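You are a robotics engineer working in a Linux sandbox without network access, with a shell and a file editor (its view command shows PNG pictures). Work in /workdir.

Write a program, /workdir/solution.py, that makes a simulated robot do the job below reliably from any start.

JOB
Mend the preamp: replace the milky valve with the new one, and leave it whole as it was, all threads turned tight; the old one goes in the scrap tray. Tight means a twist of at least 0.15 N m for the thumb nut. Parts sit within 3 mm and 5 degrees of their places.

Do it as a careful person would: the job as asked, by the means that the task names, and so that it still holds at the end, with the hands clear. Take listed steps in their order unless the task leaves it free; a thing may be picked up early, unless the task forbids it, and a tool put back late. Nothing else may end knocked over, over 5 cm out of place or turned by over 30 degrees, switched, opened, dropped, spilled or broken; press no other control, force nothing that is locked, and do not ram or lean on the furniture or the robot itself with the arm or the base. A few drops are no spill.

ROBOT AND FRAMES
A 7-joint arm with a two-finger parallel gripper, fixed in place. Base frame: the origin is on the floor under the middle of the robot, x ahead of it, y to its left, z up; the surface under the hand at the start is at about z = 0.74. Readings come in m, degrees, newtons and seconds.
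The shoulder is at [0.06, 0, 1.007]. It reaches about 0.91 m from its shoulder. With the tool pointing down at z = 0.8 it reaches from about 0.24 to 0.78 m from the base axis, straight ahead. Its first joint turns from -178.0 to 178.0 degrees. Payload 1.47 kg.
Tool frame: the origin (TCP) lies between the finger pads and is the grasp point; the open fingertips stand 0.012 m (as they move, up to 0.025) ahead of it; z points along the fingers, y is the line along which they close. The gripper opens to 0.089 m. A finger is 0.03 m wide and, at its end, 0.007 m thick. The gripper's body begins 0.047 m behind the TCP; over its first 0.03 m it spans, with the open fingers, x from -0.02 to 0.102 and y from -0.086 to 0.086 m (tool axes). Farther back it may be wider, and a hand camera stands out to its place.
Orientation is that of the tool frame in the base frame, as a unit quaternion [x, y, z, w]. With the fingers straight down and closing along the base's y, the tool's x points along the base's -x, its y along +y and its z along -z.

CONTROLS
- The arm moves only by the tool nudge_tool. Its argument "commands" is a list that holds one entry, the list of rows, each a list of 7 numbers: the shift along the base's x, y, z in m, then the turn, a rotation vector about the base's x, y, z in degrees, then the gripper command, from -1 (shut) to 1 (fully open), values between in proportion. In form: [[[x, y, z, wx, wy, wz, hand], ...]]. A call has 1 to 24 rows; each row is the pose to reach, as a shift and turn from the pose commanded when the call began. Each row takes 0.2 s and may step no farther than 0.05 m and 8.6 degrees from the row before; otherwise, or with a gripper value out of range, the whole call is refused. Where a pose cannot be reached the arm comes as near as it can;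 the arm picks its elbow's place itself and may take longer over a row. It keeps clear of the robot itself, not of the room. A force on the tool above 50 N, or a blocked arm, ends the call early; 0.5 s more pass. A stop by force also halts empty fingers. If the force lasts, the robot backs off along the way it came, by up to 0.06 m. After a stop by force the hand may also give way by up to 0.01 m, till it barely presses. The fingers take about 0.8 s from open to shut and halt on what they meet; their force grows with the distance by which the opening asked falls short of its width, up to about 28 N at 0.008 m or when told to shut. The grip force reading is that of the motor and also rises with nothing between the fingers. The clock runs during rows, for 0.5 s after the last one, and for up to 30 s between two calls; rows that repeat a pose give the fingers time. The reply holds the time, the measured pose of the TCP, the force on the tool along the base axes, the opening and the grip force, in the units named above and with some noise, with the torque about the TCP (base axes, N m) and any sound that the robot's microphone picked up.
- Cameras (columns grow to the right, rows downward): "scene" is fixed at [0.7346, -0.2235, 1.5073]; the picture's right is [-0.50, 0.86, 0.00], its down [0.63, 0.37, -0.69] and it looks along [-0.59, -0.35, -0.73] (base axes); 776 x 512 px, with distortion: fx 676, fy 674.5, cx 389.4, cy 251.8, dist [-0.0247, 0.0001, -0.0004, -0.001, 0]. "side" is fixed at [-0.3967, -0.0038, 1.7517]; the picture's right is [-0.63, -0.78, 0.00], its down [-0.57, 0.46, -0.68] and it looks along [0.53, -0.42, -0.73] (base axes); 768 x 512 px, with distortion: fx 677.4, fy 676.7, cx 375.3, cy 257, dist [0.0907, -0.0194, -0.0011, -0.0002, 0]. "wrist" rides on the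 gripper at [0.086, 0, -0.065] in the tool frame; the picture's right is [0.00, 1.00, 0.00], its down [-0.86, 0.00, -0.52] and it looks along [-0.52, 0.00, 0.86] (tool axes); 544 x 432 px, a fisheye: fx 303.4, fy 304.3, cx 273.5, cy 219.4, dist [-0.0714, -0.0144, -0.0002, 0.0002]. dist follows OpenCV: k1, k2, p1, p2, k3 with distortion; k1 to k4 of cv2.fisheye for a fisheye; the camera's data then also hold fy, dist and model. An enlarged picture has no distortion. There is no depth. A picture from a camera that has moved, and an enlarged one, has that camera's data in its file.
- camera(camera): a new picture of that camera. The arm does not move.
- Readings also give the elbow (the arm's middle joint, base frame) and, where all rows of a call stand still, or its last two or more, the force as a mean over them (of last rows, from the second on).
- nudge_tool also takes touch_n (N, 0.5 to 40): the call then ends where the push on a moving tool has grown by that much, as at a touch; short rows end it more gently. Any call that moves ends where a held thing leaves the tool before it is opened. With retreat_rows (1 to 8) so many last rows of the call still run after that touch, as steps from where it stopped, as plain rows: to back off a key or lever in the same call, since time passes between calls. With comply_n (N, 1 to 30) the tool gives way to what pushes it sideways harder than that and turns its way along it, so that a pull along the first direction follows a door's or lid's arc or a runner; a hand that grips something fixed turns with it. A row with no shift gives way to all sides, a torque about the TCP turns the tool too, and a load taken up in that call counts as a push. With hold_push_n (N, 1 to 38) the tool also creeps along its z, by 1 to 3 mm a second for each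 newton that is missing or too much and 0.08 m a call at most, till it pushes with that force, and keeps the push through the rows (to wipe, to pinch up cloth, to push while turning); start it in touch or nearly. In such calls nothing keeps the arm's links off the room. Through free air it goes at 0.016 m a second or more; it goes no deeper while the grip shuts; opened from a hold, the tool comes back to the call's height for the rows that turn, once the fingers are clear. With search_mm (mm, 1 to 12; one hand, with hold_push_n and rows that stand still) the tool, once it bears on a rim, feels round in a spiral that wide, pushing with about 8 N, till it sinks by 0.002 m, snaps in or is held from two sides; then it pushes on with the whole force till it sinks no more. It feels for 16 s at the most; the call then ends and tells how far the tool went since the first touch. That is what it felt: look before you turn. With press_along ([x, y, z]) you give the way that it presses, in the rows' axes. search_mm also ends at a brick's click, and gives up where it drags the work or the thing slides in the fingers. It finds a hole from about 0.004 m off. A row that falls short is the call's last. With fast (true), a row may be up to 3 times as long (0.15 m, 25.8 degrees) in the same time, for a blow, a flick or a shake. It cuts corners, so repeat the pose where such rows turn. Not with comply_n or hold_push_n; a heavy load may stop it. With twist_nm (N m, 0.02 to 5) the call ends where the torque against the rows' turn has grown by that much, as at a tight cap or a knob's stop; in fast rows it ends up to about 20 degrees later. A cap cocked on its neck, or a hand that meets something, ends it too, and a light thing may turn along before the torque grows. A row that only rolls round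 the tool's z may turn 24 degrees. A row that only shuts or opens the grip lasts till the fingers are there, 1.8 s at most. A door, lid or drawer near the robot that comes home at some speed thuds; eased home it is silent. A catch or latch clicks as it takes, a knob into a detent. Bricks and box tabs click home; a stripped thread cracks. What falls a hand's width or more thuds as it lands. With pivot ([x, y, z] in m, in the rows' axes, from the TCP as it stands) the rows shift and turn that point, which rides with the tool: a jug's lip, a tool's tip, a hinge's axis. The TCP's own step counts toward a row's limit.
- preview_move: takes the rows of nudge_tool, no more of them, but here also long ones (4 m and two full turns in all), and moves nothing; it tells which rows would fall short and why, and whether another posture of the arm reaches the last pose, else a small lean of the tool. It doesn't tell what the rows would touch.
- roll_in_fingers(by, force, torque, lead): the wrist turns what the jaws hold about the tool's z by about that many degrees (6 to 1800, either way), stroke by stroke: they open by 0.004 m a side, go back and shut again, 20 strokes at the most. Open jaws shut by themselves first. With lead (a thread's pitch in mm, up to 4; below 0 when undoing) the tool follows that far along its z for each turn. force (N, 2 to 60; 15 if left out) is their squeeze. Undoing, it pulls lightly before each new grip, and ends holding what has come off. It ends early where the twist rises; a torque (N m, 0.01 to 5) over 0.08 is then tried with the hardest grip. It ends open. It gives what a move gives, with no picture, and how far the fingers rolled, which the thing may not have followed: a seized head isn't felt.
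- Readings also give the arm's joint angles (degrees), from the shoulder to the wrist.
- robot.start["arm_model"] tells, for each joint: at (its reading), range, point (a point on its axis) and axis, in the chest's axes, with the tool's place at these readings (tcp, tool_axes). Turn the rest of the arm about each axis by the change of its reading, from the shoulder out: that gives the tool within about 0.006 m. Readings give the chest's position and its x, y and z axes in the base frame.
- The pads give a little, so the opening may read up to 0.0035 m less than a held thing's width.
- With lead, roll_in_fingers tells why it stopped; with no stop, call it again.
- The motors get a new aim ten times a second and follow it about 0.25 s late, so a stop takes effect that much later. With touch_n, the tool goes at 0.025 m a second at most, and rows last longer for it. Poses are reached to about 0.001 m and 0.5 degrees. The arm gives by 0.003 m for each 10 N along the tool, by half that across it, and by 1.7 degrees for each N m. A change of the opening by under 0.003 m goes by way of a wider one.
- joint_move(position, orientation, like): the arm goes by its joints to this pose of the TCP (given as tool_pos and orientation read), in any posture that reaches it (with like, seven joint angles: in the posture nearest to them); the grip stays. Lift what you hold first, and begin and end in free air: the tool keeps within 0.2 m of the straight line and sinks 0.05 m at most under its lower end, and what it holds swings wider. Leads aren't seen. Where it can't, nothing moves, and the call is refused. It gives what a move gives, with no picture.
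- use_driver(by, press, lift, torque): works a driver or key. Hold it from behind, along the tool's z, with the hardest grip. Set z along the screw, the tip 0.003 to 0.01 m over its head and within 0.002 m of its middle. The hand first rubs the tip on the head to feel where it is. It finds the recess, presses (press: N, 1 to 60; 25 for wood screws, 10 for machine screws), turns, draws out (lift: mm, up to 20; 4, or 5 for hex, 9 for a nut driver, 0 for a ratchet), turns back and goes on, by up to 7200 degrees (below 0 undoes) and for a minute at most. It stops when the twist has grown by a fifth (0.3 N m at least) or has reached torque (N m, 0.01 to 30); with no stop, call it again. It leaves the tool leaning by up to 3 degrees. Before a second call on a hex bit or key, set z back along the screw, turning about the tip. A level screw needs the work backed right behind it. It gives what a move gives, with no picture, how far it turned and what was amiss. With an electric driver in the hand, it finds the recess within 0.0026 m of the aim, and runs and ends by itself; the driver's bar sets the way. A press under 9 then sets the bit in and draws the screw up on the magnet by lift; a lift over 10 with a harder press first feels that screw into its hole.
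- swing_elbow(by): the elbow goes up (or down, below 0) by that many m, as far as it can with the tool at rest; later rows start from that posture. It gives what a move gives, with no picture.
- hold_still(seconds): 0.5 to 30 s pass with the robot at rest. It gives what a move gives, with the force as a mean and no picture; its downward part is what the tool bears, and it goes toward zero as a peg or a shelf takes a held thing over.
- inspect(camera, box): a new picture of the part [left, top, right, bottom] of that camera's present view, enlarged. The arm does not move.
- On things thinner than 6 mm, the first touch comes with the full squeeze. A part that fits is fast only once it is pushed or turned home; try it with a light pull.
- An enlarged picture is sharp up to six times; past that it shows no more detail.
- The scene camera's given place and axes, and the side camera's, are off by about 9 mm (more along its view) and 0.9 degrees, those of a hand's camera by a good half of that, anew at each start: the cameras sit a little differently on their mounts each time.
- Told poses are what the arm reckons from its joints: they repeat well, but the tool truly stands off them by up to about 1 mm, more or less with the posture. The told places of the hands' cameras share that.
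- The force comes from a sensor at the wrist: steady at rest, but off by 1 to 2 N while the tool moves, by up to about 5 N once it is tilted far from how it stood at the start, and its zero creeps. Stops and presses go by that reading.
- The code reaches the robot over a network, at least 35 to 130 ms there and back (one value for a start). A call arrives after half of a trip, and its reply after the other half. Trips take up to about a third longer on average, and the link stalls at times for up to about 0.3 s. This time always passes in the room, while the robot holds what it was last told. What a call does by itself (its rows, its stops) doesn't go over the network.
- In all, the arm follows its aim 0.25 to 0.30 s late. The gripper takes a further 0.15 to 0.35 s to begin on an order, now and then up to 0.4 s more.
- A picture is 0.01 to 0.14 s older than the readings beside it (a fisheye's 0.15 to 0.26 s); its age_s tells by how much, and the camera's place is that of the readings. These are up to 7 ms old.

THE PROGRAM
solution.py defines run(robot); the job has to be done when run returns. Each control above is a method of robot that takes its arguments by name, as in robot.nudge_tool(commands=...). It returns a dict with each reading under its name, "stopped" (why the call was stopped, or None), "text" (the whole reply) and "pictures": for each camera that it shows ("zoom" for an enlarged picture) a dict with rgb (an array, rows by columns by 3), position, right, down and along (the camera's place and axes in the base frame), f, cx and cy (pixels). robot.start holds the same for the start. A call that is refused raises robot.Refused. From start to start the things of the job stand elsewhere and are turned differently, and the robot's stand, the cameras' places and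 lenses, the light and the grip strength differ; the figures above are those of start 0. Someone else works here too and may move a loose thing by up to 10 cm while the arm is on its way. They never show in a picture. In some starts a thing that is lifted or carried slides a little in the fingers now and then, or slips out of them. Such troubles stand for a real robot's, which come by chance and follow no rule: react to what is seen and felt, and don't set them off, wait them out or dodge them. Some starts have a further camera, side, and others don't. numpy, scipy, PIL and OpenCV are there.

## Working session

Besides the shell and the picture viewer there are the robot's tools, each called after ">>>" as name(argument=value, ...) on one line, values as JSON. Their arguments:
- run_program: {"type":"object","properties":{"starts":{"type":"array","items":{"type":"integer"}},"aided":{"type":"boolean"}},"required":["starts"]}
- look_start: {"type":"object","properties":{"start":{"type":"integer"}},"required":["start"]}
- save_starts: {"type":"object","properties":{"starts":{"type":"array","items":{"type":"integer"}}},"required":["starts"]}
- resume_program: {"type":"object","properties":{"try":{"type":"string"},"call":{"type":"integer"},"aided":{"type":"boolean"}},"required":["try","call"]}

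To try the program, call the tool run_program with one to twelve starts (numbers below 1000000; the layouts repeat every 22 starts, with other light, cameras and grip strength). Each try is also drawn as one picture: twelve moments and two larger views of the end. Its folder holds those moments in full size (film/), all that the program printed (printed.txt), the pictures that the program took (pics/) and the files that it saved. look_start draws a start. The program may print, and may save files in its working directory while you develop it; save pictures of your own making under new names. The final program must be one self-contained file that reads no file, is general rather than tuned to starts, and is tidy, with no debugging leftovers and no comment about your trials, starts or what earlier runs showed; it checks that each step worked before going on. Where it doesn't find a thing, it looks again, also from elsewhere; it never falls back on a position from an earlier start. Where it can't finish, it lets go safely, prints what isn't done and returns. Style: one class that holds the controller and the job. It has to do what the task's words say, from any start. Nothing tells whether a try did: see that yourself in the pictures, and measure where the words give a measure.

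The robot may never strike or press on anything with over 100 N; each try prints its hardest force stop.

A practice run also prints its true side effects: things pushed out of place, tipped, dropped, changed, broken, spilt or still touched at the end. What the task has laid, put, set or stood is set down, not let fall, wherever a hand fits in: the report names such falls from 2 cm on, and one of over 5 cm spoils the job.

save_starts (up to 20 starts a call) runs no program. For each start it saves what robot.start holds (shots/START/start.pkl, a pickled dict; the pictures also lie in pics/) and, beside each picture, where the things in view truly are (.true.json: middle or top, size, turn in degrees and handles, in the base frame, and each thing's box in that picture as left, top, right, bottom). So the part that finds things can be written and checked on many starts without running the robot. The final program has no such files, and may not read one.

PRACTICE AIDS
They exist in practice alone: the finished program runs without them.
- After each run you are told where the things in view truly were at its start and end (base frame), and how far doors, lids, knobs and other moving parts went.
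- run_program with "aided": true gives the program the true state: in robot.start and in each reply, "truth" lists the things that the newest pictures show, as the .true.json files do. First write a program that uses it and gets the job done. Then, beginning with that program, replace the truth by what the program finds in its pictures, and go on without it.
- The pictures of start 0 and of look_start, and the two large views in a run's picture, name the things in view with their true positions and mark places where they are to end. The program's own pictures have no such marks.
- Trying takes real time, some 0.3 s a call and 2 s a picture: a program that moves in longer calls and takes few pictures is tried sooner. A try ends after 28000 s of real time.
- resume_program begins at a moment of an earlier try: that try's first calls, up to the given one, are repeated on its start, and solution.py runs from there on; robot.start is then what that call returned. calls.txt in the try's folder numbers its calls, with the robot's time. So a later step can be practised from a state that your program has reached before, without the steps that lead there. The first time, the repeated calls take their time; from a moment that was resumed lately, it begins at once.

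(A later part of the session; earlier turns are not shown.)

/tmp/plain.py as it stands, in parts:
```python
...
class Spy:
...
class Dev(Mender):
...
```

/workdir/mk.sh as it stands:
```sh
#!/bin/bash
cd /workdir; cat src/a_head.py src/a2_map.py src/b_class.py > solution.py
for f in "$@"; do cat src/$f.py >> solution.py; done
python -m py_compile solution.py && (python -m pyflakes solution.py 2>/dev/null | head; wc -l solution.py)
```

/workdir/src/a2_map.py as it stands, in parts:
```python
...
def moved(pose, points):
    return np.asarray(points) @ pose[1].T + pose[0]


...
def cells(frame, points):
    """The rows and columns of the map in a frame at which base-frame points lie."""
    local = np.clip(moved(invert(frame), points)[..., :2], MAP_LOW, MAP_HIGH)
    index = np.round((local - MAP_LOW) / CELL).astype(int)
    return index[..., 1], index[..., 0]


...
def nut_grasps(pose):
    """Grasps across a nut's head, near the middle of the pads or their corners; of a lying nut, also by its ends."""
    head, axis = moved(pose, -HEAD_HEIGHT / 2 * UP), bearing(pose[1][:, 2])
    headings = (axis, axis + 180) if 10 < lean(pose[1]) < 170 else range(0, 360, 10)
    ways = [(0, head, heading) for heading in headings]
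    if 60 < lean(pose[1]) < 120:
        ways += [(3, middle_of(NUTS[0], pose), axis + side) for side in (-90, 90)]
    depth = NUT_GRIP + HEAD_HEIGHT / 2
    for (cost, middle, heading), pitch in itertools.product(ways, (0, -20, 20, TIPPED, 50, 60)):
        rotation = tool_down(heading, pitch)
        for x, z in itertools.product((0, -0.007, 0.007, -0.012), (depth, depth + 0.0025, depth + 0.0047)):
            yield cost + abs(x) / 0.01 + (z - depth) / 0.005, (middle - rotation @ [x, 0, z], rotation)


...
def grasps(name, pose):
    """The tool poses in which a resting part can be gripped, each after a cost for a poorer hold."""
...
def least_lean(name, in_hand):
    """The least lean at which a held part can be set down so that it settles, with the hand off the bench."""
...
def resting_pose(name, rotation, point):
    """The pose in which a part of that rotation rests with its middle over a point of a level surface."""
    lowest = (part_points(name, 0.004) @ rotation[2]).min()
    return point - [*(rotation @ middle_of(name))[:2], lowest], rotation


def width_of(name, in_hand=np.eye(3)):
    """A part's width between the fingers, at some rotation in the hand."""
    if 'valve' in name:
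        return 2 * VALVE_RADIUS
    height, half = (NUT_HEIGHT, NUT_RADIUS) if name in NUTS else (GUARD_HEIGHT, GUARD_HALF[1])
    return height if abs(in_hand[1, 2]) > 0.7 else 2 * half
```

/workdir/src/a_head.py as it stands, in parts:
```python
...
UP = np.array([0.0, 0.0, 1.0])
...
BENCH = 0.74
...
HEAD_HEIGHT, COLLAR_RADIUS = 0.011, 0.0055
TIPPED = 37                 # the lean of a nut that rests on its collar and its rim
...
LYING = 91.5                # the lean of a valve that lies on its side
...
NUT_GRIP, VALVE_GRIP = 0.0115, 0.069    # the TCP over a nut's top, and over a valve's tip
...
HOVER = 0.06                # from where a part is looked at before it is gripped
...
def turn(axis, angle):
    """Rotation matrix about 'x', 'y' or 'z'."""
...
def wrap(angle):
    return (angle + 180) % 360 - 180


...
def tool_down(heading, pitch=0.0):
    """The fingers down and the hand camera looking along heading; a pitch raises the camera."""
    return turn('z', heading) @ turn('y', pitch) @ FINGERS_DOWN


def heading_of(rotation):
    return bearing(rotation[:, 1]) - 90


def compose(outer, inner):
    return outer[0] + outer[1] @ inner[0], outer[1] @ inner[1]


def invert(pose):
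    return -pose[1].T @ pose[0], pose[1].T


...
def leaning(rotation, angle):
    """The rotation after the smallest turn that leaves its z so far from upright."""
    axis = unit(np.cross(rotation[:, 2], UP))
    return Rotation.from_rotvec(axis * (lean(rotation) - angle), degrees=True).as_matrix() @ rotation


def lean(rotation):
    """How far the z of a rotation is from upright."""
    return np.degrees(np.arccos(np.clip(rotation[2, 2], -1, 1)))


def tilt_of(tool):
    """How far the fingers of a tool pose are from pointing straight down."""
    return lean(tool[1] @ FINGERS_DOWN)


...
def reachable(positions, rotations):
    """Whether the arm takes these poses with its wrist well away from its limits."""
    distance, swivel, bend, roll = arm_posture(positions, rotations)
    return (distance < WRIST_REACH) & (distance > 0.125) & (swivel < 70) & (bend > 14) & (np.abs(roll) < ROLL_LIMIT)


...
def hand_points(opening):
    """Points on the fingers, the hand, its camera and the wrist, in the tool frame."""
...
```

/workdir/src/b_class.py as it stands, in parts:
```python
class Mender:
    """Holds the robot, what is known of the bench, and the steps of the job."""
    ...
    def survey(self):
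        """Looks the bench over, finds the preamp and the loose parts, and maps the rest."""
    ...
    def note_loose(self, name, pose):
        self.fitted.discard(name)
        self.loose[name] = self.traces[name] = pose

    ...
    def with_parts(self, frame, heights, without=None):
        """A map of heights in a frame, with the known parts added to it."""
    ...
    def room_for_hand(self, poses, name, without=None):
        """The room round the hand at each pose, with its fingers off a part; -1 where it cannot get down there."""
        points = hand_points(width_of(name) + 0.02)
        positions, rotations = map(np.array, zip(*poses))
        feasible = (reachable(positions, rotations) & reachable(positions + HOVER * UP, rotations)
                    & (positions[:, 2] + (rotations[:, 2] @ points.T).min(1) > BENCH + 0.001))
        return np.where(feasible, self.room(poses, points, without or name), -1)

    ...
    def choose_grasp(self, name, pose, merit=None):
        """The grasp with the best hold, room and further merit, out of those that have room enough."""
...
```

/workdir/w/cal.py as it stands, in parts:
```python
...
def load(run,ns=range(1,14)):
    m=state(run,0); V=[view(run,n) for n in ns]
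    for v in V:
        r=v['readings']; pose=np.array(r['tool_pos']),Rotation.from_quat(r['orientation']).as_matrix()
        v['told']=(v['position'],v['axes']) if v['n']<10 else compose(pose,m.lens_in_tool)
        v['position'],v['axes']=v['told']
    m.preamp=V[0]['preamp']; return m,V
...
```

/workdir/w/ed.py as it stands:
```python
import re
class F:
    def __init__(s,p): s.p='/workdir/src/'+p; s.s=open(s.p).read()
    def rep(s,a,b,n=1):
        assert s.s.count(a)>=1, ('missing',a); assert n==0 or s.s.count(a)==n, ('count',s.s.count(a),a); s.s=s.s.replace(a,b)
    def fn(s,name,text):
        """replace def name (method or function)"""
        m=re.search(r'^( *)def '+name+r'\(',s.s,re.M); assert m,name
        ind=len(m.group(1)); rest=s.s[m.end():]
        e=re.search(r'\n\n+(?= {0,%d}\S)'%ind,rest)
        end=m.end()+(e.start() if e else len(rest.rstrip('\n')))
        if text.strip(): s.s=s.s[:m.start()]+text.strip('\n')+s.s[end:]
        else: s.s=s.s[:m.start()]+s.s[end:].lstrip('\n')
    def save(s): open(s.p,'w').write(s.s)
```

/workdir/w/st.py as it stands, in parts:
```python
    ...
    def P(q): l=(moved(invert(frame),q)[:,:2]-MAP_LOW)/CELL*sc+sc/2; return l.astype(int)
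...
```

View /workdir/runs/060_start296/film.png

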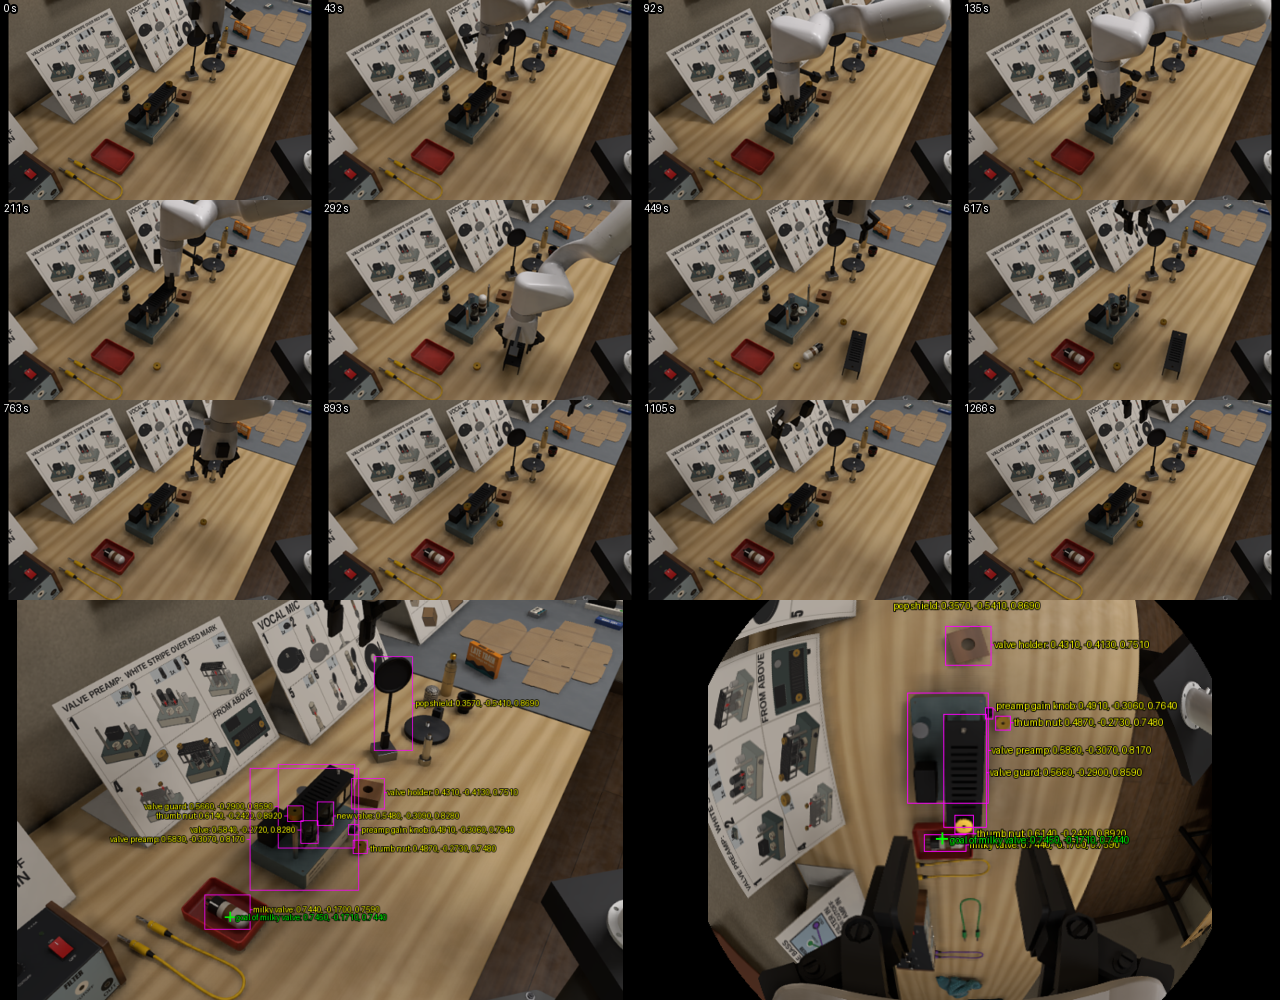

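View /workdir/runs/060_start299/film.png

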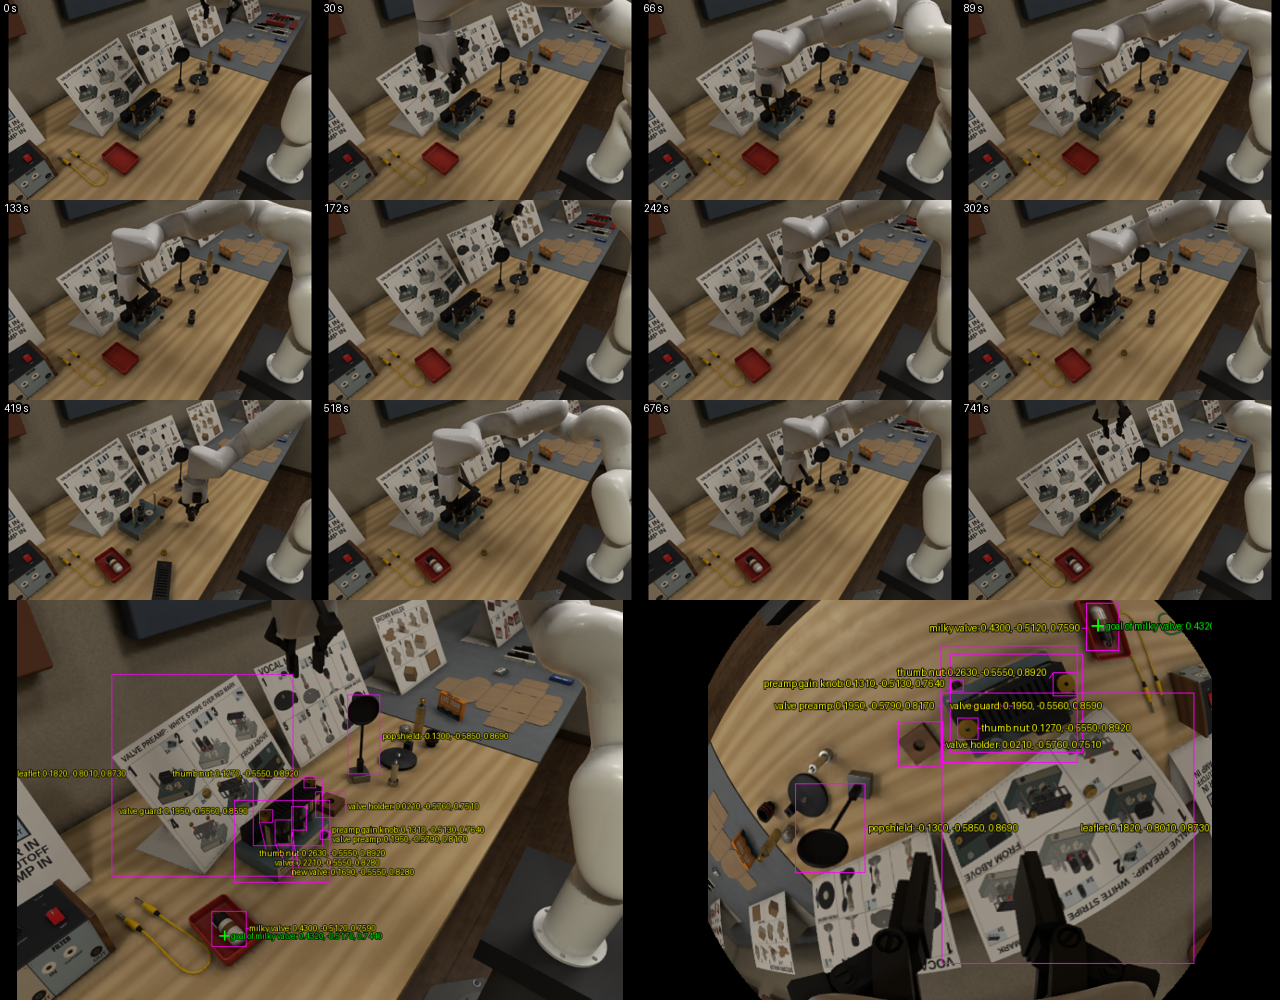

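```bash
cd /workdir && sed -n '228,352p' src/b_class.py; cat w/st.py | head -12; cat > w/rp5.py <<'E'
import sys; sys.path.insert(0,'/workdir/w')
from rp import *
import pickle
class Q(R):
    make_chart = Mender.make_chart
m=Q('060_start296',(np.array([.566,-.291,0]),turn('z',-135)))
m.queue=[8,11,13,16,18,20,23,25,27,31,34,36,39]; m.survey(); print('first', {k:v and np.round(v[0],3) for k,v in m.loose.items()})
m.fitted={'guard','left nut','good valve','new valve'}; m.seats['new valve']=m.seats['old valve']; del m.loose['new valve']
m.done={'old valve','new valve','guard','left nut'}
m.note_loose('old valve',resting_pose('old valve',leaning(turn('z',46),LYING),np.array([.744,-.17,.744])))
m.note_loose('right nut',resting_pose('right nut',np.eye(3),np.array([.425,-.24,.74])))
m.loose['right nut']=None if len(sys.argv)>1 else m.loose['right nut']
m.queue=[523,525,527,529,531,533,535,537,540,543]; m.survey()
print({k:v and (np.round(v[0],3),round(lean(v[1]))) for k,v in m.loose.items()})
pickle.dump({k:v for k,v in m.__dict__.items() if k not in('robot','last')},open('/tmp/s296.pkl','wb'))
n='right nut'
for label,chart in (('now',m.chart),('first',m.first_chart)):
    m.chart,m.fields=chart,{}
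    g=[x for _,x in grasps(n,m.loose[n])]; r=m.room_for_hand(g,n); print(label,'room',np.sort(r)[-5:],(r>=0).sum(),len(r))
E
time python w/rp5.py
```

```text
    def survey(self):
        """Looks the bench over, finds the preamp and the loose parts, and maps the rest."""
        views, first = [], self.chart is None
        for x, y, heading, pitch in SURVEY:
            heading += self.yaw
            eye = moved(self.preamp, [x, y, 1.1]) + self.chance.uniform(-0.02, 0.02, 3) * [1, 1, 0]
            self.travel(self.handy(eye + 0.086 * turn('z', heading)[:, 0], heading, pitch))
            views.append(self.look())
        self.bench_colour = np.median([view['bench'] for view in views], 0)
        pose, quality = self.fit_preamp(views, self.preamp, (0.004, 0.003, 0.002, 0.0015))
        if first or quality < 0.4 or apart('guard', pose, self.preamp) > 0.0023:
            self.study_preamp(views, first)
        self.make_chart(views)

    def study_preamp(self, views, first):
        """Finds the preamp's exact pose from afar and then from close by; at first, the camera's mount with it."""
        match = match_preamp(views, self.preamp[0], 0.3, 'guard' in self.fitted)[1]
        reaches = 0.016, 0.01, 0.006, 0.004, 0.003, 0.002, 0.0015
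        if first:
            self.preamp, change = fit_nuts(views, match)
            self.correct_mount(change, views)
            pose, quality = self.fit_preamp(views, self.preamp, reaches[2:], True)
        else:
            pose, quality = max((self.fit_preamp(views, guess, reaches[skip:])
                                 for guess in (self.preamp, match) for skip in (0, 2)), key=lambda fit: fit[1])
        require(quality > 0.35, 'the preamp cannot be made out')
        close = []
        for x, heading in ((STUD_X, 180), (STUD_X, 270), (-STUD_X, 270), (-STUD_X, 0)):
            self.travel(self.handy(moved(pose, [x, 0, STUD_TOP + 0.07]), bearing(pose[1][:, 0]) + heading))
            close.append(self.look())
        pose, quality = self.fit_preamp(views + 2 * close, pose, (0.003, 0.002, 0.0015, 0.001), first)
        require(quality > 0.4, 'the preamp cannot be made out')
        if first or apart('guard', pose, self.preamp) > 0.0015:
            self.preamp, self.felt = pose, dict.fromkeys(NUTS, 0 * UP)

    def make_chart(self, views):
        volume = scan(views, self.preamp)
        clutter = np.full(volume['solid'].shape[1:], BENCH)
        if self.first_chart:
            grid = plane(self.preamp[0], self.yaw, MAP_LOW, MAP_HIGH, CELL, BENCH)
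            clutter = self.first_chart[1][cells(self.first_chart[0], grid)]
        for name in NUTS:
            if name in self.fitted - self.done and not self.is_seated(name, views):
                self.note_loose(name, self.seat(name))
        for name in list(self.loose):
            last = self.traces.get(name)
            by_seat = last and name in self.seats and np.linalg.norm((last[0] - self.seat(name)[0])[:2]) < 0.02
            if not (by_seat and self.is_seated(name, views)):
                self.loose[name] = self.pick_out(volume, name, self.with_parts(self.preamp, clutter, name))
            elif name == 'guard':       # it may rest askew on the tips of the studs
                self.loose[name] = raised(self.seat(name), 0.006)
            else:
                self.note_fitted(name)
        known = ndimage.binary_fill_holes(self.with_parts(self.preamp, 0 * clutter) > 0)
        known = ndimage.binary_erosion(ndimage.binary_dilation(known, iterations=6), iterations=3)
        heights = relief(volume, known & (clutter < BENCH + 0.05))
        self.chart = self.preamp, heights, (heights == BENCH) & (volume['wood'][0] > 0.6) & ~known
        self.first_chart = self.first_chart or self.chart
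        self.fields = {}

    def is_seated(self, name, views):
        """Whether a part shows in its seat."""
        return all(agreed(seen(views, material, moved(self.seat(name), points)[None]), 0.4).mean() > 0.5
                   for material, points in template(name)[0][-2:])

    def surface_at(self, x, y):
        """The height of what a small part would rest on, at a place in the preamp's frame."""
        if 'guard' in self.fitted and abs(x) < GUARD_HALF[0] and abs(y) < GUARD_HALF[1]:
            return GUARD_TOP
        return CHASSIS_TOP if abs(x) < 0.095 and abs(y - 0.024) < 0.06 else BENCH

    def pick_out(self, volume, name, others):
        """The likeliest pose of a loose part in a scan, given the heights of other things; None if there is none."""
        last, found = self.traces.get(name), []
        supports = (BENCH, CHASSIS_TOP, GUARD_TOP)[:3 if name in NUTS else 1 + ('valve' in name and last is not None)]
        core = middle_of(name) + (0.9 if name == 'tray' else 0.5) * (part_points(name, 0.01) - middle_of(name))
        for support in supports:
            for score, local in candidates(volume, name, support, 16):
                if score > 0.25 and self.surface_at(*middle_of(name, local)[:2]) == support:
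                    pose = compose(self.preamp, local)
                    points, middle = moved(pose, core), middle_of(name, pose)
                    taken = np.mean(others[cells(self.preamp, points)] > points[:, 2])
                    doubt = sum(who == name and np.linalg.norm(middle - where) < 0.015 for who, where in self.mistakes)
                    away = middle - middle_of(name, last) if last else middle_of(name, local) / 2
                    found.append((score * (1 - taken) ** 2 * 0.6 ** doubt - np.linalg.norm(away[:2]), pose))
        if not found:
            return None
        pose = max(found, key=lambda entry: entry[0])[1]
        if name == 'guard' and last is not None and pose[1][:, 0] @ last[1][:, 0] < 0:
            return turned(pose, 180)
        return pose

    def locate(self, name, views, reach=0.012):
        """Finds the exact pose of a loose part near where it is thought to rest, though it may rest otherwise."""
        def fit(guess, tumbled=False):
            lying = 10 < lean(guess[1]) < 170
            spread = (0.004, 10, 10, 10) if tumbled else (0.0005, 0, 0, 10 * (lying or name in ('guard', 'tray')))
            return fit_part(views, name, guess, (middle_of(name, guess), np.eye(3)), (reach / 2, reach / 2, *spread),
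                            (reach, reach / 2, 0.003, 0.002, 0.0012))

        def best(present, guesses, margin=0.1, tumbled=False):
            other = max((fit(guess, tumbled) for guess in guesses), key=lambda entry: entry[1])
            return other if other[1] > present[1] + margin else present

        pose = self.loose[name]
        under = np.array([*middle_of(name, pose)[:2], moved(pose, part_points(name, 0.004))[:, 2].min()])
        result = fit(pose)
        if name in NUTS and result[1] < 0.8:
            result = best(result, [resting_pose(name, rotation, under) for rotation in resting_rotations(name, 30)])
        if name == 'guard' and result[1] < 0.8:
            rolled = [resting_pose(name, pose[1] @ turn('x', roll), under) for roll in range(0, 360, 30)]
            result = best(result, rolled[3::3] + [compose(pose, (-APRON * UP, turn('x', 180)))])
            tipped = [(result[0][0], result[0][1] @ turn('y', angle)) for angle in (-5, 5)]
            result = best(result, rolled + tipped, tumbled=True)
        if 'valve' in name and len(views) > 1 and result[1] < 0.85:
            guesses = [result[0], search_valve(views, name, under, self.chance)]
            guesses += [end_for_end(guess) for guess in guesses if abs(lean(guess[1]) - 90) < 10]
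            result = best(result, guesses[1:], margin=0)
            result = best(result, [result[0]], tumbled=True)
        faint = 'valve' in name or (name == 'guard' and lean(result[0][1]) > 45)
        if result[1] < (0.4 if faint else 0.6):
            self.mistakes.append((name, middle_of(name, pose)))
            raise RuntimeError(f'the {name} is not where it was thought to be')
        self.note_loose(name, result[0])
        return result[0]
import sys,pickle,numpy as np
exec(open('/workdir/src/a_head.py').read()+open('/workdir/src/a2_map.py').read()+open('/workdir/src/b_class.py').read())
np.set_printoptions(suppress=True,linewidth=200,precision=4)
def state(run,n):
    m=Mender.__new__(Mender); m.__dict__.update(pickle.load(open(f'/workdir/runs/{run}/state{n}.pkl','rb'))); m.fields={}; return m
def draw(m,name,poses,out='/tmp/a.png',box=None,sc=6,pts=None):
    frame,heights,bare=m.chart; h=heights.copy()
    for n,p in m.parts().items():
        if n==name: continue
        q=moved(p,part_points(n,.0025)); np.maximum.at(h,cells(frame,q),q[:,2])
    im=cv2.applyColorMap(np.clip((h-BENCH)/.2*255,0,255).astype(np.uint8),cv2.COLORMAP_TURBO); im[(h==BENCH)&~bare]=90
    im=cv2.resize(im,None,fx=sc,fy=sc,interpolation=cv2.INTER_NEAREST)
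first {'tray': array([ 0.747, -0.165,  0.74 ]), 'new valve': array([ 0.668, -0.437,  0.74 ])}
{'tray': (array([ 0.744, -0.168,  0.74 ]), 0), 'old valve': (array([ 0.774, -0.198,  0.758]), 92), 'right nut': (array([ 0.487, -0.273,  0.756]), 0)}
now room [0.    0.    0.    0.    0.004] 873 2592
first room [0.    0.    0.    0.    0.004] 873 2592
real	0m11.094s
user	0m10.510s
sys	0m0.754s
```

```bash
cd /workdir && cat > w/t13.py <<'E'
import sys; sys.path.insert(0,'/workdir/w')
from st import *
m=Mender.__new__(Mender); m.__dict__.update(pickle.load(open('/tmp/s296.pkl','rb'))); m.fields={}
n='right nut'
print('nut local',moved(invert(m.preamp),m.loose[n][0]))
xs=np.arange(0.0,0.1,0.004); ys=np.arange(-0.024,-0.104,-0.004)
for label,chart in (('now',m.chart),('first',m.first_chart),('parts only',(m.chart[0],0*m.chart[1]+BENCH,m.chart[2]))):
    h=m.with_parts(chart[0],chart[1],n)
    if label!='first':
        print(label); print('     '+' '.join('%3d'%round(x*1e3) for x in xs))
        for y in ys[:15]: print('%4d '%round(y*1e3)+' '.join('%3d'%round((h[cells(chart[0],moved(m.preamp,[x,y,0]))]-BENCH)*1e3) for x in xs))
    keep=m.chart; m.chart,m.fields=chart,{}
    cg=grasps(n,m.loose[n]); g=[x for _,x in cg]; r=m.room_for_hand(g,n)
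    for i in np.argsort(-r)[:4]: print(label,'room %.4f cost %.2f heading %.0f tilt %.0f'%(r[i],cg[i][0],wrap(heading_of(g[i][1])-m.yaw),tilt_of(g[i])))
    m.chart=keep
E
python w/t13.py; grep -n "^FINGER\b\|^FINGER =\|^FINGERTIP\|^TIPPED\|^CELL\|^HEAD_HEIGHT" -A1 src/a_head.py | cut -c1-140; grep -n "^def relief" -A16 src/a2_map.py | cut -d- -f2- | cut -c1-130
```

```text
nut local [ 0.044 -0.068  0.756]
now
       0   4   8  12  16  20  24  28  32  36  40  44  48  52  56  60  64  68  72  76  80  84  88  92  96
 -24 144 144 144 144 144 144 144 144 144 144 144 144 144 144 144 144 144 144 144 144 144  46  46  46   0
 -28  46  46  46  46  46  46 144  46  46  46 144  46  46  46 144  46 144  46  46  46 144  46  46  46   0
 -32  46  46  46  46  46  46  46  46  46  46  46  46  46  46  46  46  46  46  46  46  46  46  46  46   0
 -36  46  46  46  46  46  46  46  46  46  46  46  46  46  46  46  46  46  46  46  46  46  46  46  46   0
 -40   0   0   0   0   0   0   0   0   0   0   0   0   0  34  34  34  34  34  34   0   0   0   0   0   0
 -44   0   0   0   0   0   0   0   0   0   0   0   0   0   0  34  34  34  34  34   0   0   0   0   0   0
 -48   0   0   0   0   0   0   0   0   0   0   0   0   0  34  34  34  34  34  34   0   0   0   0   0   0
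 -52   0   0   0   0   0   0   0   0   0   0   0   0   0  34  34  34  34  34  34   0   0   0   0   0   0
 -56   0   0   0   0   0   0   0   0   0   0   0   0   0   0   0   0   0   0   0   0   0   0   0   0   0
 -60   0   0   0   0   0   0   0   0   0   0   0   0   0   0   0   0   0   0   0   0   0   0   0   0   0
 -64   0   0   0   0   0   0   0   0   0   0   0   0   0   0   0   0   0   0   0   0   0   0   0   0   0
 -68   0   0   0   0   0   0   0   0   0   0   0   0   0   0   0   0   0   0   0   0   0   0   0   0   0
 -72   0   0   0   0   0   0   0   0   0   0   0   0   0   0   0   0   0   0   0   0   0   0   0   0   0
 -76   0   0   0   0   0   0   0   0   0   0   0   0   0   0   0   0   0   0   0   0   0   0   0   0   0
 -80   0   0   0   0   0   0   0   0   0   0   0   0   0   0   0   0   0   0   0   0   0   0   0   0   0
now room 0.0040 cost 0.94 heading 65 tilt 20
now room 0.0000 cost 0.50 heading 135 tilt 0
now room 0.0000 cost 0.94 heading 135 tilt 0
now room 0.0000 cost 0.70 heading 135 tilt 0
first room 0.0040 cost 0.94 heading 65 tilt 20
first room 0.0000 cost 0.50 heading 135 tilt 0
first room 0.0000 cost 0.94 heading 135 tilt 0
first room 0.0000 cost 0.70 heading 135 tilt 0
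parts only
       0   4   8  12  16  20  24  28  32  36  40  44  48  52  56  60  64  68  72  76  80  84  88  92  96
 -24 144 144 144 144 144 144 144 144 144 144 144 144 144 144 144 144 144 144 144 144 144  46  46  46   0
 -28  46  46  46  46  46  46 144  46  46  46 144  46  46  46 144  46 144  46  46  46 144  46  46  46   0
 -32  46  46  46  46  46  46  46  46  46  46  46  46  46  46  46  46  46  46  46  46  46  46  46  46   0
 -36  46  46  46  46  46  46  46  46  46  46  46  46  46  46  46  46  46  46  46  46  46  46  46  46   0
 -40   0   0   0   0   0   0   0   0   0   0   0   0   0  34  34  34  34  34  34   0   0   0   0   0   0
 -44   0   0   0   0   0   0   0   0   0   0   0   0   0   0  34  34  34  34  34   0   0   0   0   0   0
 -48   0   0   0   0   0   0   0   0   0   0   0   0   0  34  34  34  34  34  34   0   0   0   0   0   0
 -52   0   0   0   0   0   0   0   0   0   0   0   0   0  34  34  34  34  34  34   0   0   0   0   0   0
 -56   0   0   0   0   0   0   0   0   0   0   0   0   0   0   0   0   0   0   0   0   0   0   0   0   0
 -60   0   0   0   0   0   0   0   0   0   0   0   0   0   0   0   0   0   0   0   0   0   0   0   0   0
 -64   0   0   0   0   0   0   0   0   0   0   0   0   0   0   0   0   0   0   0   0   0   0   0   0   0
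 -68   0   0   0   0   0   0   0   0   0   0   0   0   0   0   0   0   0   0   0   0   0   0   0   0   0
 -72   0   0   0   0   0   0   0   0   0   0   0   0   0   0   0   0   0   0   0   0   0   0   0   0   0
 -76   0   0   0   0   0   0   0   0   0   0   0   0   0   0   0   0   0   0   0   0   0   0   0   0   0
 -80   0   0   0   0   0   0   0   0   0   0   0   0   0   0   0   0   0   0   0   0   0   0   0   0   0
parts only room 0.0040 cost 0.94 heading 65 tilt 20
parts only room 0.0000 cost 0.50 heading 135 tilt 0
parts only room 0.0000 cost 0.94 heading 135 tilt 0
parts only room 0.0000 cost 0.70 heading 135 tilt 0
18:FINGERTIP, PAD = 0.0247, 0.0127     # ahead of the TCP, with the fingers nearly shut
19-# A finger's sections: where each begins and ends, back from the tip, and how thick it is there.
20:FINGER = (((0, 0.016), (0.008, 0.008)), ((0.016, 0.04), (0.015, 0.016)), ((0.04, 0.082), (0.018, 0.054)))
21-WRIST_REACH = 0.638         # from the shoulder to the wrist joint
--
39:HEAD_HEIGHT, COLLAR_RADIUS = 0.011, 0.0055
40:TIPPED = 37                 # the lean of a nut that rests on its collar and its rim
41-VALVE_RADIUS, VALVE_LENGTH = 0.0146, 0.085
--
61:CELL = 0.004
62-MAP_LOW, MAP_HIGH = np.array([-0.48, -0.36]), np.array([0.48, 0.36])
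61:def relief(volume, known):
    """The height of what stands on each cell, leaving out the known cells and what lies before the bench.

    A thing counts as far up as it is unbroken; round a thin dark neck, a wider head counts too.
    Chrome mirrors the bench and is only dimmer: it counts where it is tall and stands alone.
    """
    def unbroken(filled):
        return np.cumprod(ndimage.binary_dilation(filled, np.ones((1, 3, 3)), mask=np.roll(filled, 1, 0)), 0) > 0

    def top(filled):
        return np.where(filled, LEVELS[:, None, None] + 0.004, BENCH).max(0)

    wanted = ~known & ((np.cumsum(~volume['solid'][0], 0) > 0) | volume['solid'][0].all(0))
    solid = volume['solid'] & wanted
    standing = unbroken(solid)
    feet = ndimage.label(standing[1])[0]
    areas = np.bincount(feet.ravel())[feet] * CELL ** 2
```

```bash
cd /workdir && cat > w/t14.py <<'E'
import sys,time; sys.path.insert(0,'/workdir/w')
from st import *
m=Mender.__new__(Mender); m.__dict__.update(pickle.load(open('/tmp/s296.pkl','rb'))); m.fields={}
n='right nut'; m.chart=(m.chart[0],0*m.chart[1]+BENCH,m.chart[2]); m.loose={n:m.loose[n]}
def opts(pose,pitches,xs):
    head=moved(pose,-HEAD_HEIGHT/2*UP); depth=NUT_GRIP+HEAD_HEIGHT/2
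    for heading,pitch in itertools.product(range(0,360,10),pitches):
        r=tool_down(heading,pitch)
        for x,z in itertools.product(xs,(depth,depth+.0025,depth+.0047)): yield (head-r@[x,0,z],r)
def room(poses,play):
    points=hand_points(width_of(n)+play); P,Rr=map(np.array,zip(*poses))
    ok=reachable(P,Rr)&reachable(P+HOVER*UP,Rr)&(P[:,2]+(Rr[:,2]@points.T).min(1)>BENCH+.001)
    idx=np.flatnonzero(ok); r=m.room([poses[i] for i in idx],points,n); return r,idx
old=((0,-20,20,TIPPED,50,60),(0,-.007,.007,-.012)); new=((0,-10,10,-20,20,28,TIPPED,50,60),(0,-.007,.007,-.012,.012))
g=list(opts(m.loose[n],*new))
for play in (.02,.012,.008):
    for lab,o in (('old',old),('new',new)):
        g=list(opts(m.loose[n],*o)); r,idx=room(g,play); b=np.argsort(-r)[:4]
        print(play,lab,[(round(r[i]*1e3,1),round(wrap(heading_of(g[idx[i]][1])-m.yaw)),round(tilt_of(g[idx[i]]))) for i in b],(r>=.004).sum())
xs=np.arange(-.1,.111,.03); 
for lab,o,play in (('old',old,.02),('old',old,.01),('new',new,.01)):
    print(lab,play,'  x:',np.round(xs*1e3))
    for y in (-.05,-.058,-.066,-.074,-.082):
        print(round(y*1e3),[int(room(list(opts(resting_pose(n,np.eye(3),moved(m.preamp,[x,y,BENCH])),*o)),play)[0].max()*1e3) for x in xs])
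E
time python w/t14.py; grep -n "^def tool_down" -A4 src/a_head.py | cut -c1-140
```

```text
0.02 old [(np.float64(4.0), 65, 20), (np.float64(0.0), 85, 0), (np.float64(0.0), 85, 0), (np.float64(0.0), 85, 0)] 1
0.02 new [(np.float64(8.0), 85, 10), (np.float64(4.0), 85, 10), (np.float64(4.0), 85, 10), (np.float64(4.0), 75, 10)] 5
0.012 old [(np.float64(4.0), 65, 20), (np.float64(0.0), 75, 0), (np.float64(0.0), 75, 20), (np.float64(0.0), 75, 20)] 1
0.012 new [(np.float64(8.0), 85, 10), (np.float64(4.0), 75, 10), (np.float64(4.0), 85, 10), (np.float64(4.0), 65, 20)] 5
0.008 old [(np.float64(4.0), 65, 20), (np.float64(4.0), 65, 20), (np.float64(0.0), 75, 0), (np.float64(0.0), 75, 20)] 2
0.008 new [(np.float64(8.0), 85, 10), (np.float64(4.0), 75, 10), (np.float64(4.0), 65, 20), (np.float64(4.0), 65, 20)] 7
old 0.02   x: [-100.  -70.  -40.  -10.   20.   50.   80.  110.]
-50 [12, 0, 0, 0, 0, 0, 0, 14]
-58 [16, 4, 0, 0, 0, 0, 0, 20]
-66 [20, 12, 8, 8, 4, 4, 0, 23]
-74 [28, 20, 16, 16, 12, 12, 8, 26]
-82 [33, 28, 24, 24, 20, 17, 12, 31]
old 0.01   x: [-100.  -70.  -40.  -10.   20.   50.   80.  110.]
-50 [8, 0, 0, 0, 0, 0, 0, 14]
-58 [12, 4, 0, 0, 0, 0, 0, 16]
-66 [20, 12, 8, 8, 4, 4, 0, 21]
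-74 [28, 20, 16, 16, 12, 12, 8, 25]
-82 [34, 28, 24, 24, 20, 14, 11, 28]
new 0.01   x: [-100.  -70.  -40.  -10.   20.   50.   80.  110.]
-50 [12, 0, 0, 0, 0, 0, 4, 16]
-58 [16, 8, 4, 4, 4, 0, 8, 20]
-66 [22, 16, 12, 12, 8, 8, 16, 24]
-74 [29, 24, 20, 20, 16, 16, 17, 30]
-82 [36, 32, 28, 28, 24, 24, 24, 37]
104:def tool_down(heading, pitch=0.0):
105-    """The fingers down and the hand camera looking along heading; a pitch raises the camera."""
106-    return turn('z', heading) @ turn('y', pitch) @ FINGERS_DOWN
107-
108-
real	0m12.738s
user	0m20.892s
sys	0m1.065s
```

```bash
cd /workdir && python - <<'E'
import sys; sys.path.insert(0,'w')
from ed import *
f=F('a2_map.py')
f.rep("""    for (cost, middle, heading), pitch in itertools.product(ways, (0, -20, 20, TIPPED, 50, 60)):
        rotation = tool_down(heading, pitch)
        for x, z in itertools.product((0, -0.007, 0.007, -0.012), (depth, depth + 0.0025, depth + 0.0047)):
            yield cost + abs(x) / 0.01 + (z - depth) / 0.005, (middle - rotation @ [x, 0, z], rotation)
""","""    usual, cramped = (0, -20, 20, TIPPED, 50, 60), (-10, 10, 28)
    for (cost, middle, heading), pitch in itertools.product(ways, usual + cramped):
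        rotation, cost = tool_down(heading, pitch), cost + (pitch in cramped)
        for x, z in itertools.product((0, -0.007, 0.007, -0.012, 0.012), (depth, depth + 0.0025, depth + 0.0047)):
            yield cost + abs(x) / 0.01 + (z - depth) / 0.005, (middle - rotation @ [x, 0, z], rotation)
""")
f.save()
E
cat > w/t15.py <<'E'
import sys,time; sys.path.insert(0,'/workdir/w')
from st import *
m=Mender.__new__(Mender); m.__dict__.update(pickle.load(open('/tmp/s296.pkl','rb'))); m.fields={}
n='right nut'; m.readings=dict(m.readings); m.readings['joint angles']=[0]*7
for d in ([0,0],[.002,0],[-.002,0],[0,.002],[0,-.002]):
    p=(m.loose[n][0]+[*d,0],m.loose[n][1]); t=time.time()
    g=m.choose_grasp(n,p,functools.partial(suits_righting,n)); h=compose(invert(g),p)
    print(d,'heading %.0f tilt %.0f room %.0f'%(wrap(heading_of(g[1])-m.yaw),tilt_of(g),1e3*m.room_for_hand([g],n)[0]),'head in tool',np.round(1e3*moved(h,-HEAD_HEIGHT/2*UP),1),'set down lean',least_lean(n,h),'%.1f s'%(time.time()-t))
import base64,zlib
keep={k:v for k,v in m.__dict__.items() if k in 'mount bench_colour preamp chart first_chart seats felt fitted loose traces done'.split()}
open('/workdir/src/x_296.py','w').write('''
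def run(robot):
    global DEV
    import base64, zlib
    DEV = Dev(Spy(robot)); DEV.__dict__.update(pickle.loads(zlib.decompress(base64.b64decode("%s"))))
    DEV.run()
'''%base64.b64encode(zlib.compress(pickle.dumps(keep))).decode())
E
python w/t15.py && ./mk.sh z_dev x_296 && sed -n 490p runs/060_start296/calls.txt
```

```text
[0, 0] heading 65 tilt 20 room 4 head in tool [ 0.  -0.  21.7] set down lean 0 0.9 s
[0.002, 0] heading 65 tilt 20 room 4 head in tool [ 0.  -0.  21.7] set down lean 0 0.3 s
[-0.002, 0] heading 65 tilt 20 room 8 head in tool [-0.  -0.  21.7] set down lean 0 0.3 s
[0, 0.002] heading 65 tilt 20 room 8 head in tool [ 0.  -0.  21.7] set down lean 0 0.3 s
[0, -0.002] heading 65 tilt 20 room 4 head in tool [-0.  -0.  21.7] set down lean 0 0.3 s
2059 solution.py
490 813.2 s camera
```

>>> resume_program(try="060_start296", call=490)

```text
start 296: the program ran to its end; ended at 956 s after 80 calls; force stops 0; side effects: none; picture: runs/061_start296/film.png
truly, at the start (base frame, m): valve guard middle [0.566, -0.291, 0.859], turned -135.0 degrees; thumb nut middle [0.614, -0.243, 0.892], turned -135.0 degrees; thumb nut middle [0.518, -0.339, 0.892], turned -135.0 degrees; valve middle [0.585, -0.272, 0.828], turned -135.0 degrees; new valve middle [0.668, -0.443, 0.782], turned -96.0 degrees; milky valve middle [0.548, -0.309, 0.828], turned -135.0 degrees; scrap tray top [0.745, -0.171, 0.744], turned -133.0 degrees; pop shield middle [0.357, -0.541, 0.869], turned -85.0 degrees; preamp gain knob middle [0.491, -0.306, 0.764], turned to -140.0 degrees (shut -140.0, open 140.0); valve preamp middle [0.583, -0.308, 0.817], turned -135.0 degrees; valve holder middle [0.431, -0.413, 0.751], turned -118.0 degrees; stand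 stem middle [0.272, -0.499, 0.78], turned -135.0 degrees; shield holder middle [0.357, -0.541, 0.752], turned -85.0 degrees
truly, at the end (base frame, m): valve guard middle [0.566, -0.29, 0.859], turned -135.0 degrees; thumb nut middle [0.614, -0.242, 0.892], turned -78.0 degrees; thumb nut middle [0.518, -0.338, 0.892], turned -130.0 degrees; valve middle [0.584, -0.272, 0.828], turned -135.0 degrees; new valve middle [0.548, -0.309, 0.828], turned -135.0 degrees; milky valve middle [0.744, -0.17, 0.759], turned 46.0 degrees; scrap tray top [0.745, -0.171, 0.744], turned -133.0 degrees; pop shield middle [0.357, -0.541, 0.869], turned -85.0 degrees; valve preamp middle [0.583, -0.307, 0.817], turned -135.0 degrees; preamp gain knob middle [0.491, -0.305, 0.764], turned to -140.0 degrees (shut -140.0, open 140.0); valve holder middle [0.431, -0.413, 0.751], turned -118.0 degrees
truly, parts that move: preamp gain knob turns from -140 (shut) to 140 (open) degrees: -140 at the start, -140 to -140 on the way, -140 at the end; red power switch turns from -14 (shut) to 14 (open) degrees: -14 at the start, -14 to -14 on the way, -14 at the end; desktop synth cutoff knob turns from -140 (shut) to 140 (open) degrees: 75 at the start, 75 to 75 on the way, 75 at the end; desktop synth volume knob turns from -140 (shut) to 140 (open) degrees: -60 at the start, -60 to -60 on the way, -60 at the end
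The preamp is mended.
```

```bash
cd /workdir && cp solution.py /tmp/dev296.py; cp cand_060.py solution.py; grep -v "fit_preamp\|twist\|wind\|chart" runs/061_start296/log.txt | cut -c1-170 | head -40
```

```text
 813.2  == refit_nut right nut call 0
 814.8  grasp right nut h 65 lean 20 room 4 arm [  0.38  46.34  16.93 -98.62]
 827.5  fit right nut v2 q1.00 moved (-0.6,1.9,-0.1)
 827.5  located right nut at (43.1,-69.8,747.9) lean 0.0
 827.5  grasp right nut h 65 lean 20 room 8 arm [  0.38  46.6   16.91 -98.23]
 832.6  fit right nut v3 q1.00 moved (0.4,-0.5,0.0)
 832.6  located right nut at (43.2,-69.1,747.9) lean 0.0
 838.4  place right nut (-20.0,-140.0,756.0) h 75 room 80 arm [  0.33  55.11  14.5  -90.47]
 841.8  fit right nut v4 q1.00 moved (-0.1,-0.1,0.7)
 841.8  in hand right nut change (-0.2,-0.2,-0.6) at (-20.2,-140.2,783.4) lean 0.4
 844.2  ! 19 {'touch_n': 3} z 0.7715 F [-0.9, 0.1, 0.6] stopped in row 8: the force on the tool changed by as much as was asked; the commanded pose now lies on the row's 
 846.5  lower gap 0.5 push 0.6
 846.5  let go at [ 0.4776 -0.1701  0.7715] F [-0.9, 0.1, 0.6] grip 27.5 0.0249
 850.3  grasp right nut h 35 lean 0 room 29 arm [   0.38    0.     30.54 -102.75]
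 855.7  fit right nut v5 q1.00 moved (-0.5,0.6,-0.1)
 855.7  located right nut at (-20.4,-140.7,747.9) lean 0.0
 855.7  grasp right nut h 35 lean 0 room 29 arm [   0.38    0.     30.47 -102.7 ]
 859.6  fit right nut v6 q1.00 moved (0.1,-0.5,-0.1)
 859.6  located right nut at (-20.2,-140.3,747.9) lean 0.0
 868.5  fit right nut v7 q1.00 moved (-0.3,-1.1,0.4)
 868.5  in hand right nut change (-1.1,0.2,-0.4) at (69.6,0.8,922.6) lean 0.2
 869.6  ! 36 {'touch_n': 5} z 0.9158 F [-0.5, 0.3, 0.1] stopped in row 9: the force on the tool changed by as much as was asked; the commanded pose now lies on the row's 
 872.0  lower gap -1.6 push 0.1
 950.5  tighten 0.300 grip 28.2 [0.0, 0.0, 0.22, 0.3]
 953.1  == stand_clear call 78
```

```bash
cd /workdir; cmp solution.py cand_060.py && echo "solution = cand_060"; ls runs | tail -4; diff src_bak_060/a2_map.py src/a2_map.py; diff src_bak_060/b_class.py src/b_class.py && echo class-same
```

```text
solution = cand_060
060_start305
060_start306
060_start307
061_start296
336,338c336,339
<     for (cost, middle, heading), pitch in itertools.product(ways, (0, -20, 20, TIPPED, 50, 60)):
<         rotation = tool_down(heading, pitch)
<         for x, z in itertools.product((0, -0.007, 0.007, -0.012), (depth, depth + 0.0025, depth + 0.0047)):
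---
>     usual, cramped = (0, -20, 20, TIPPED, 50, 60), (-10, 10, 28)
>     for (cost, middle, heading), pitch in itertools.product(ways, usual + cramped):
>         rotation, cost = tool_down(heading, pitch), cost + (pitch in cramped)
>         for x, z in itertools.product((0, -0.007, 0.007, -0.012, 0.012), (depth, depth + 0.0025, depth + 0.0047)):
class-same
```

```bash
cd /workdir && sed 's/usual, cramped = (0, -20, 20, TIPPED, 50, 60)/usual, cramped = (0, TIPPED, 50, 60)/' /tmp/dev296.py > solution.py && grep -n "usual, cramped" solution.py
```

```text
872:    usual, cramped = (0, TIPPED, 50, 60), (-10, 10, 28)
```

>>> resume_program(try="060_start296", call=490)

```text
start 296: the program ran to its end; ended at 956 s after 82 calls; force stops 0; side effects: none; picture: runs/062_start296/film.png
truly, at the start (base frame, m): valve guard middle [0.566, -0.291, 0.859], turned -135.0 degrees; thumb nut middle [0.614, -0.243, 0.892], turned -135.0 degrees; thumb nut middle [0.518, -0.339, 0.892], turned -135.0 degrees; valve middle [0.585, -0.272, 0.828], turned -135.0 degrees; new valve middle [0.668, -0.443, 0.782], turned -96.0 degrees; milky valve middle [0.548, -0.309, 0.828], turned -135.0 degrees; scrap tray top [0.745, -0.171, 0.744], turned -133.0 degrees; pop shield middle [0.357, -0.541, 0.869], turned -85.0 degrees; preamp gain knob middle [0.491, -0.306, 0.764], turned to -140.0 degrees (shut -140.0, open 140.0); valve preamp middle [0.583, -0.308, 0.817], turned -135.0 degrees; valve holder middle [0.431, -0.413, 0.751], turned -118.0 degrees; stand stem middle [0.272, -0.499, 0.78], turned -135.0 degrees; shield holder middle [0.357, -0.541, 0.752], turned -85.0 degrees
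truly, at the end (base frame, m): valve guard middle [0.566, -0.29, 0.859], turned -135.0 degrees; thumb nut middle [0.614, -0.242, 0.892], turned -78.0 degrees; thumb nut middle [0.518, -0.338, 0.892], turned 176.0 degrees; valve middle [0.584, -0.272, 0.828], turned -135.0 degrees; new valve middle [0.547, -0.309, 0.828], turned -135.0 degrees; milky valve middle [0.744, -0.17, 0.759], turned 46.0 degrees; scrap tray top [0.745, -0.171, 0.744], turned -133.0 degrees; pop shield middle [0.357, -0.541, 0.869], turned -85.0 degrees; valve preamp middle [0.583, -0.307, 0.817], turned -135.0 degrees; preamp gain knob middle [0.49, -0.305, 0.764], turned to -140.0 degrees (shut -140.0, open 140.0); valve holder middle [0.431, -0.413, 0.751], turned -118.0 degrees
truly, parts that move: preamp gain knob turns from -140 (shut) to 140 (open) degrees: -140 at the start, -140 to -140 on the way, -140 at the end
The preamp is mended.
```

```bash
cd /workdir && grep -v "fit_preamp\|twist\|wind\|chart\|fit right" runs/062_start296/log.txt | cut -c1-150 | head -24; ./mk.sh && cp solution.py cand_063.py && diff cand_060.py solution.py | grep -c '^[<>]'; awk 'length>120' solution.py | wc -l
```

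```text
 813.2  == refit_nut right nut call 0
 814.8  grasp right nut h 85 lean 10 room 4 arm [   0.38    9.38   19.14 -153.47]
 827.1  located right nut at (43.4,-69.4,747.9) lean 0.0
 827.1  grasp right nut h 85 lean 10 room 4 arm [   0.38    9.48   19.03 -153.27]
 830.4  located right nut at (43.6,-69.1,747.9) lean 0.0
 835.8  place right nut (20.0,-160.0,756.2) h 75 room 89 arm [   0.31   20.19   16.02 -127.09]
 838.8  in hand right nut change (-1.9,-0.1,-0.9) at (21.0,-158.9,783.3) lean 0.7
 841.6  ! 18 {'touch_n': 3} z 0.7684 F [-0.9, 0.0, 0.7] stopped in row 8: the force on the tool changed by as much as was asked; the commanded pose no
 843.6  lower gap 0.6 push 0.7
 843.6  let go at [ 0.433  -0.1797  0.7684] F [-0.9, 0.0, 0.7] grip 28.0 0.0241
 847.5  grasp right nut h 55 lean 0 room 51 arm [   0.35    0.     28.03 -126.68]
 850.5  located right nut at (20.1,-161.4,747.9) lean 0.0
 850.5  grasp right nut h 65 lean 0 room 52 arm [   0.35    0.     27.92 -136.73]
 854.6  located right nut at (20.4,-160.4,747.9) lean 0.0
 863.9  in hand right nut change (-0.1,-0.1,-0.2) at (68.1,0.5,922.7) lean 0.2
 865.0  ! 34 {'touch_n': 5} z 0.9159 F [-0.6, -0.1, 0.0] stopped in row 9: the force on the tool changed by as much as was asked; the commanded pose n
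 867.4  lower gap -1.4 push 0.0
 950.3  tighten 0.265 grip 27.5 [0.01, 0.02, 0.12, 0.15, 0.22, 0.22, 0.24, 0.27]
 953.0  == stand_clear call 80
1937 solution.py
7
0
```

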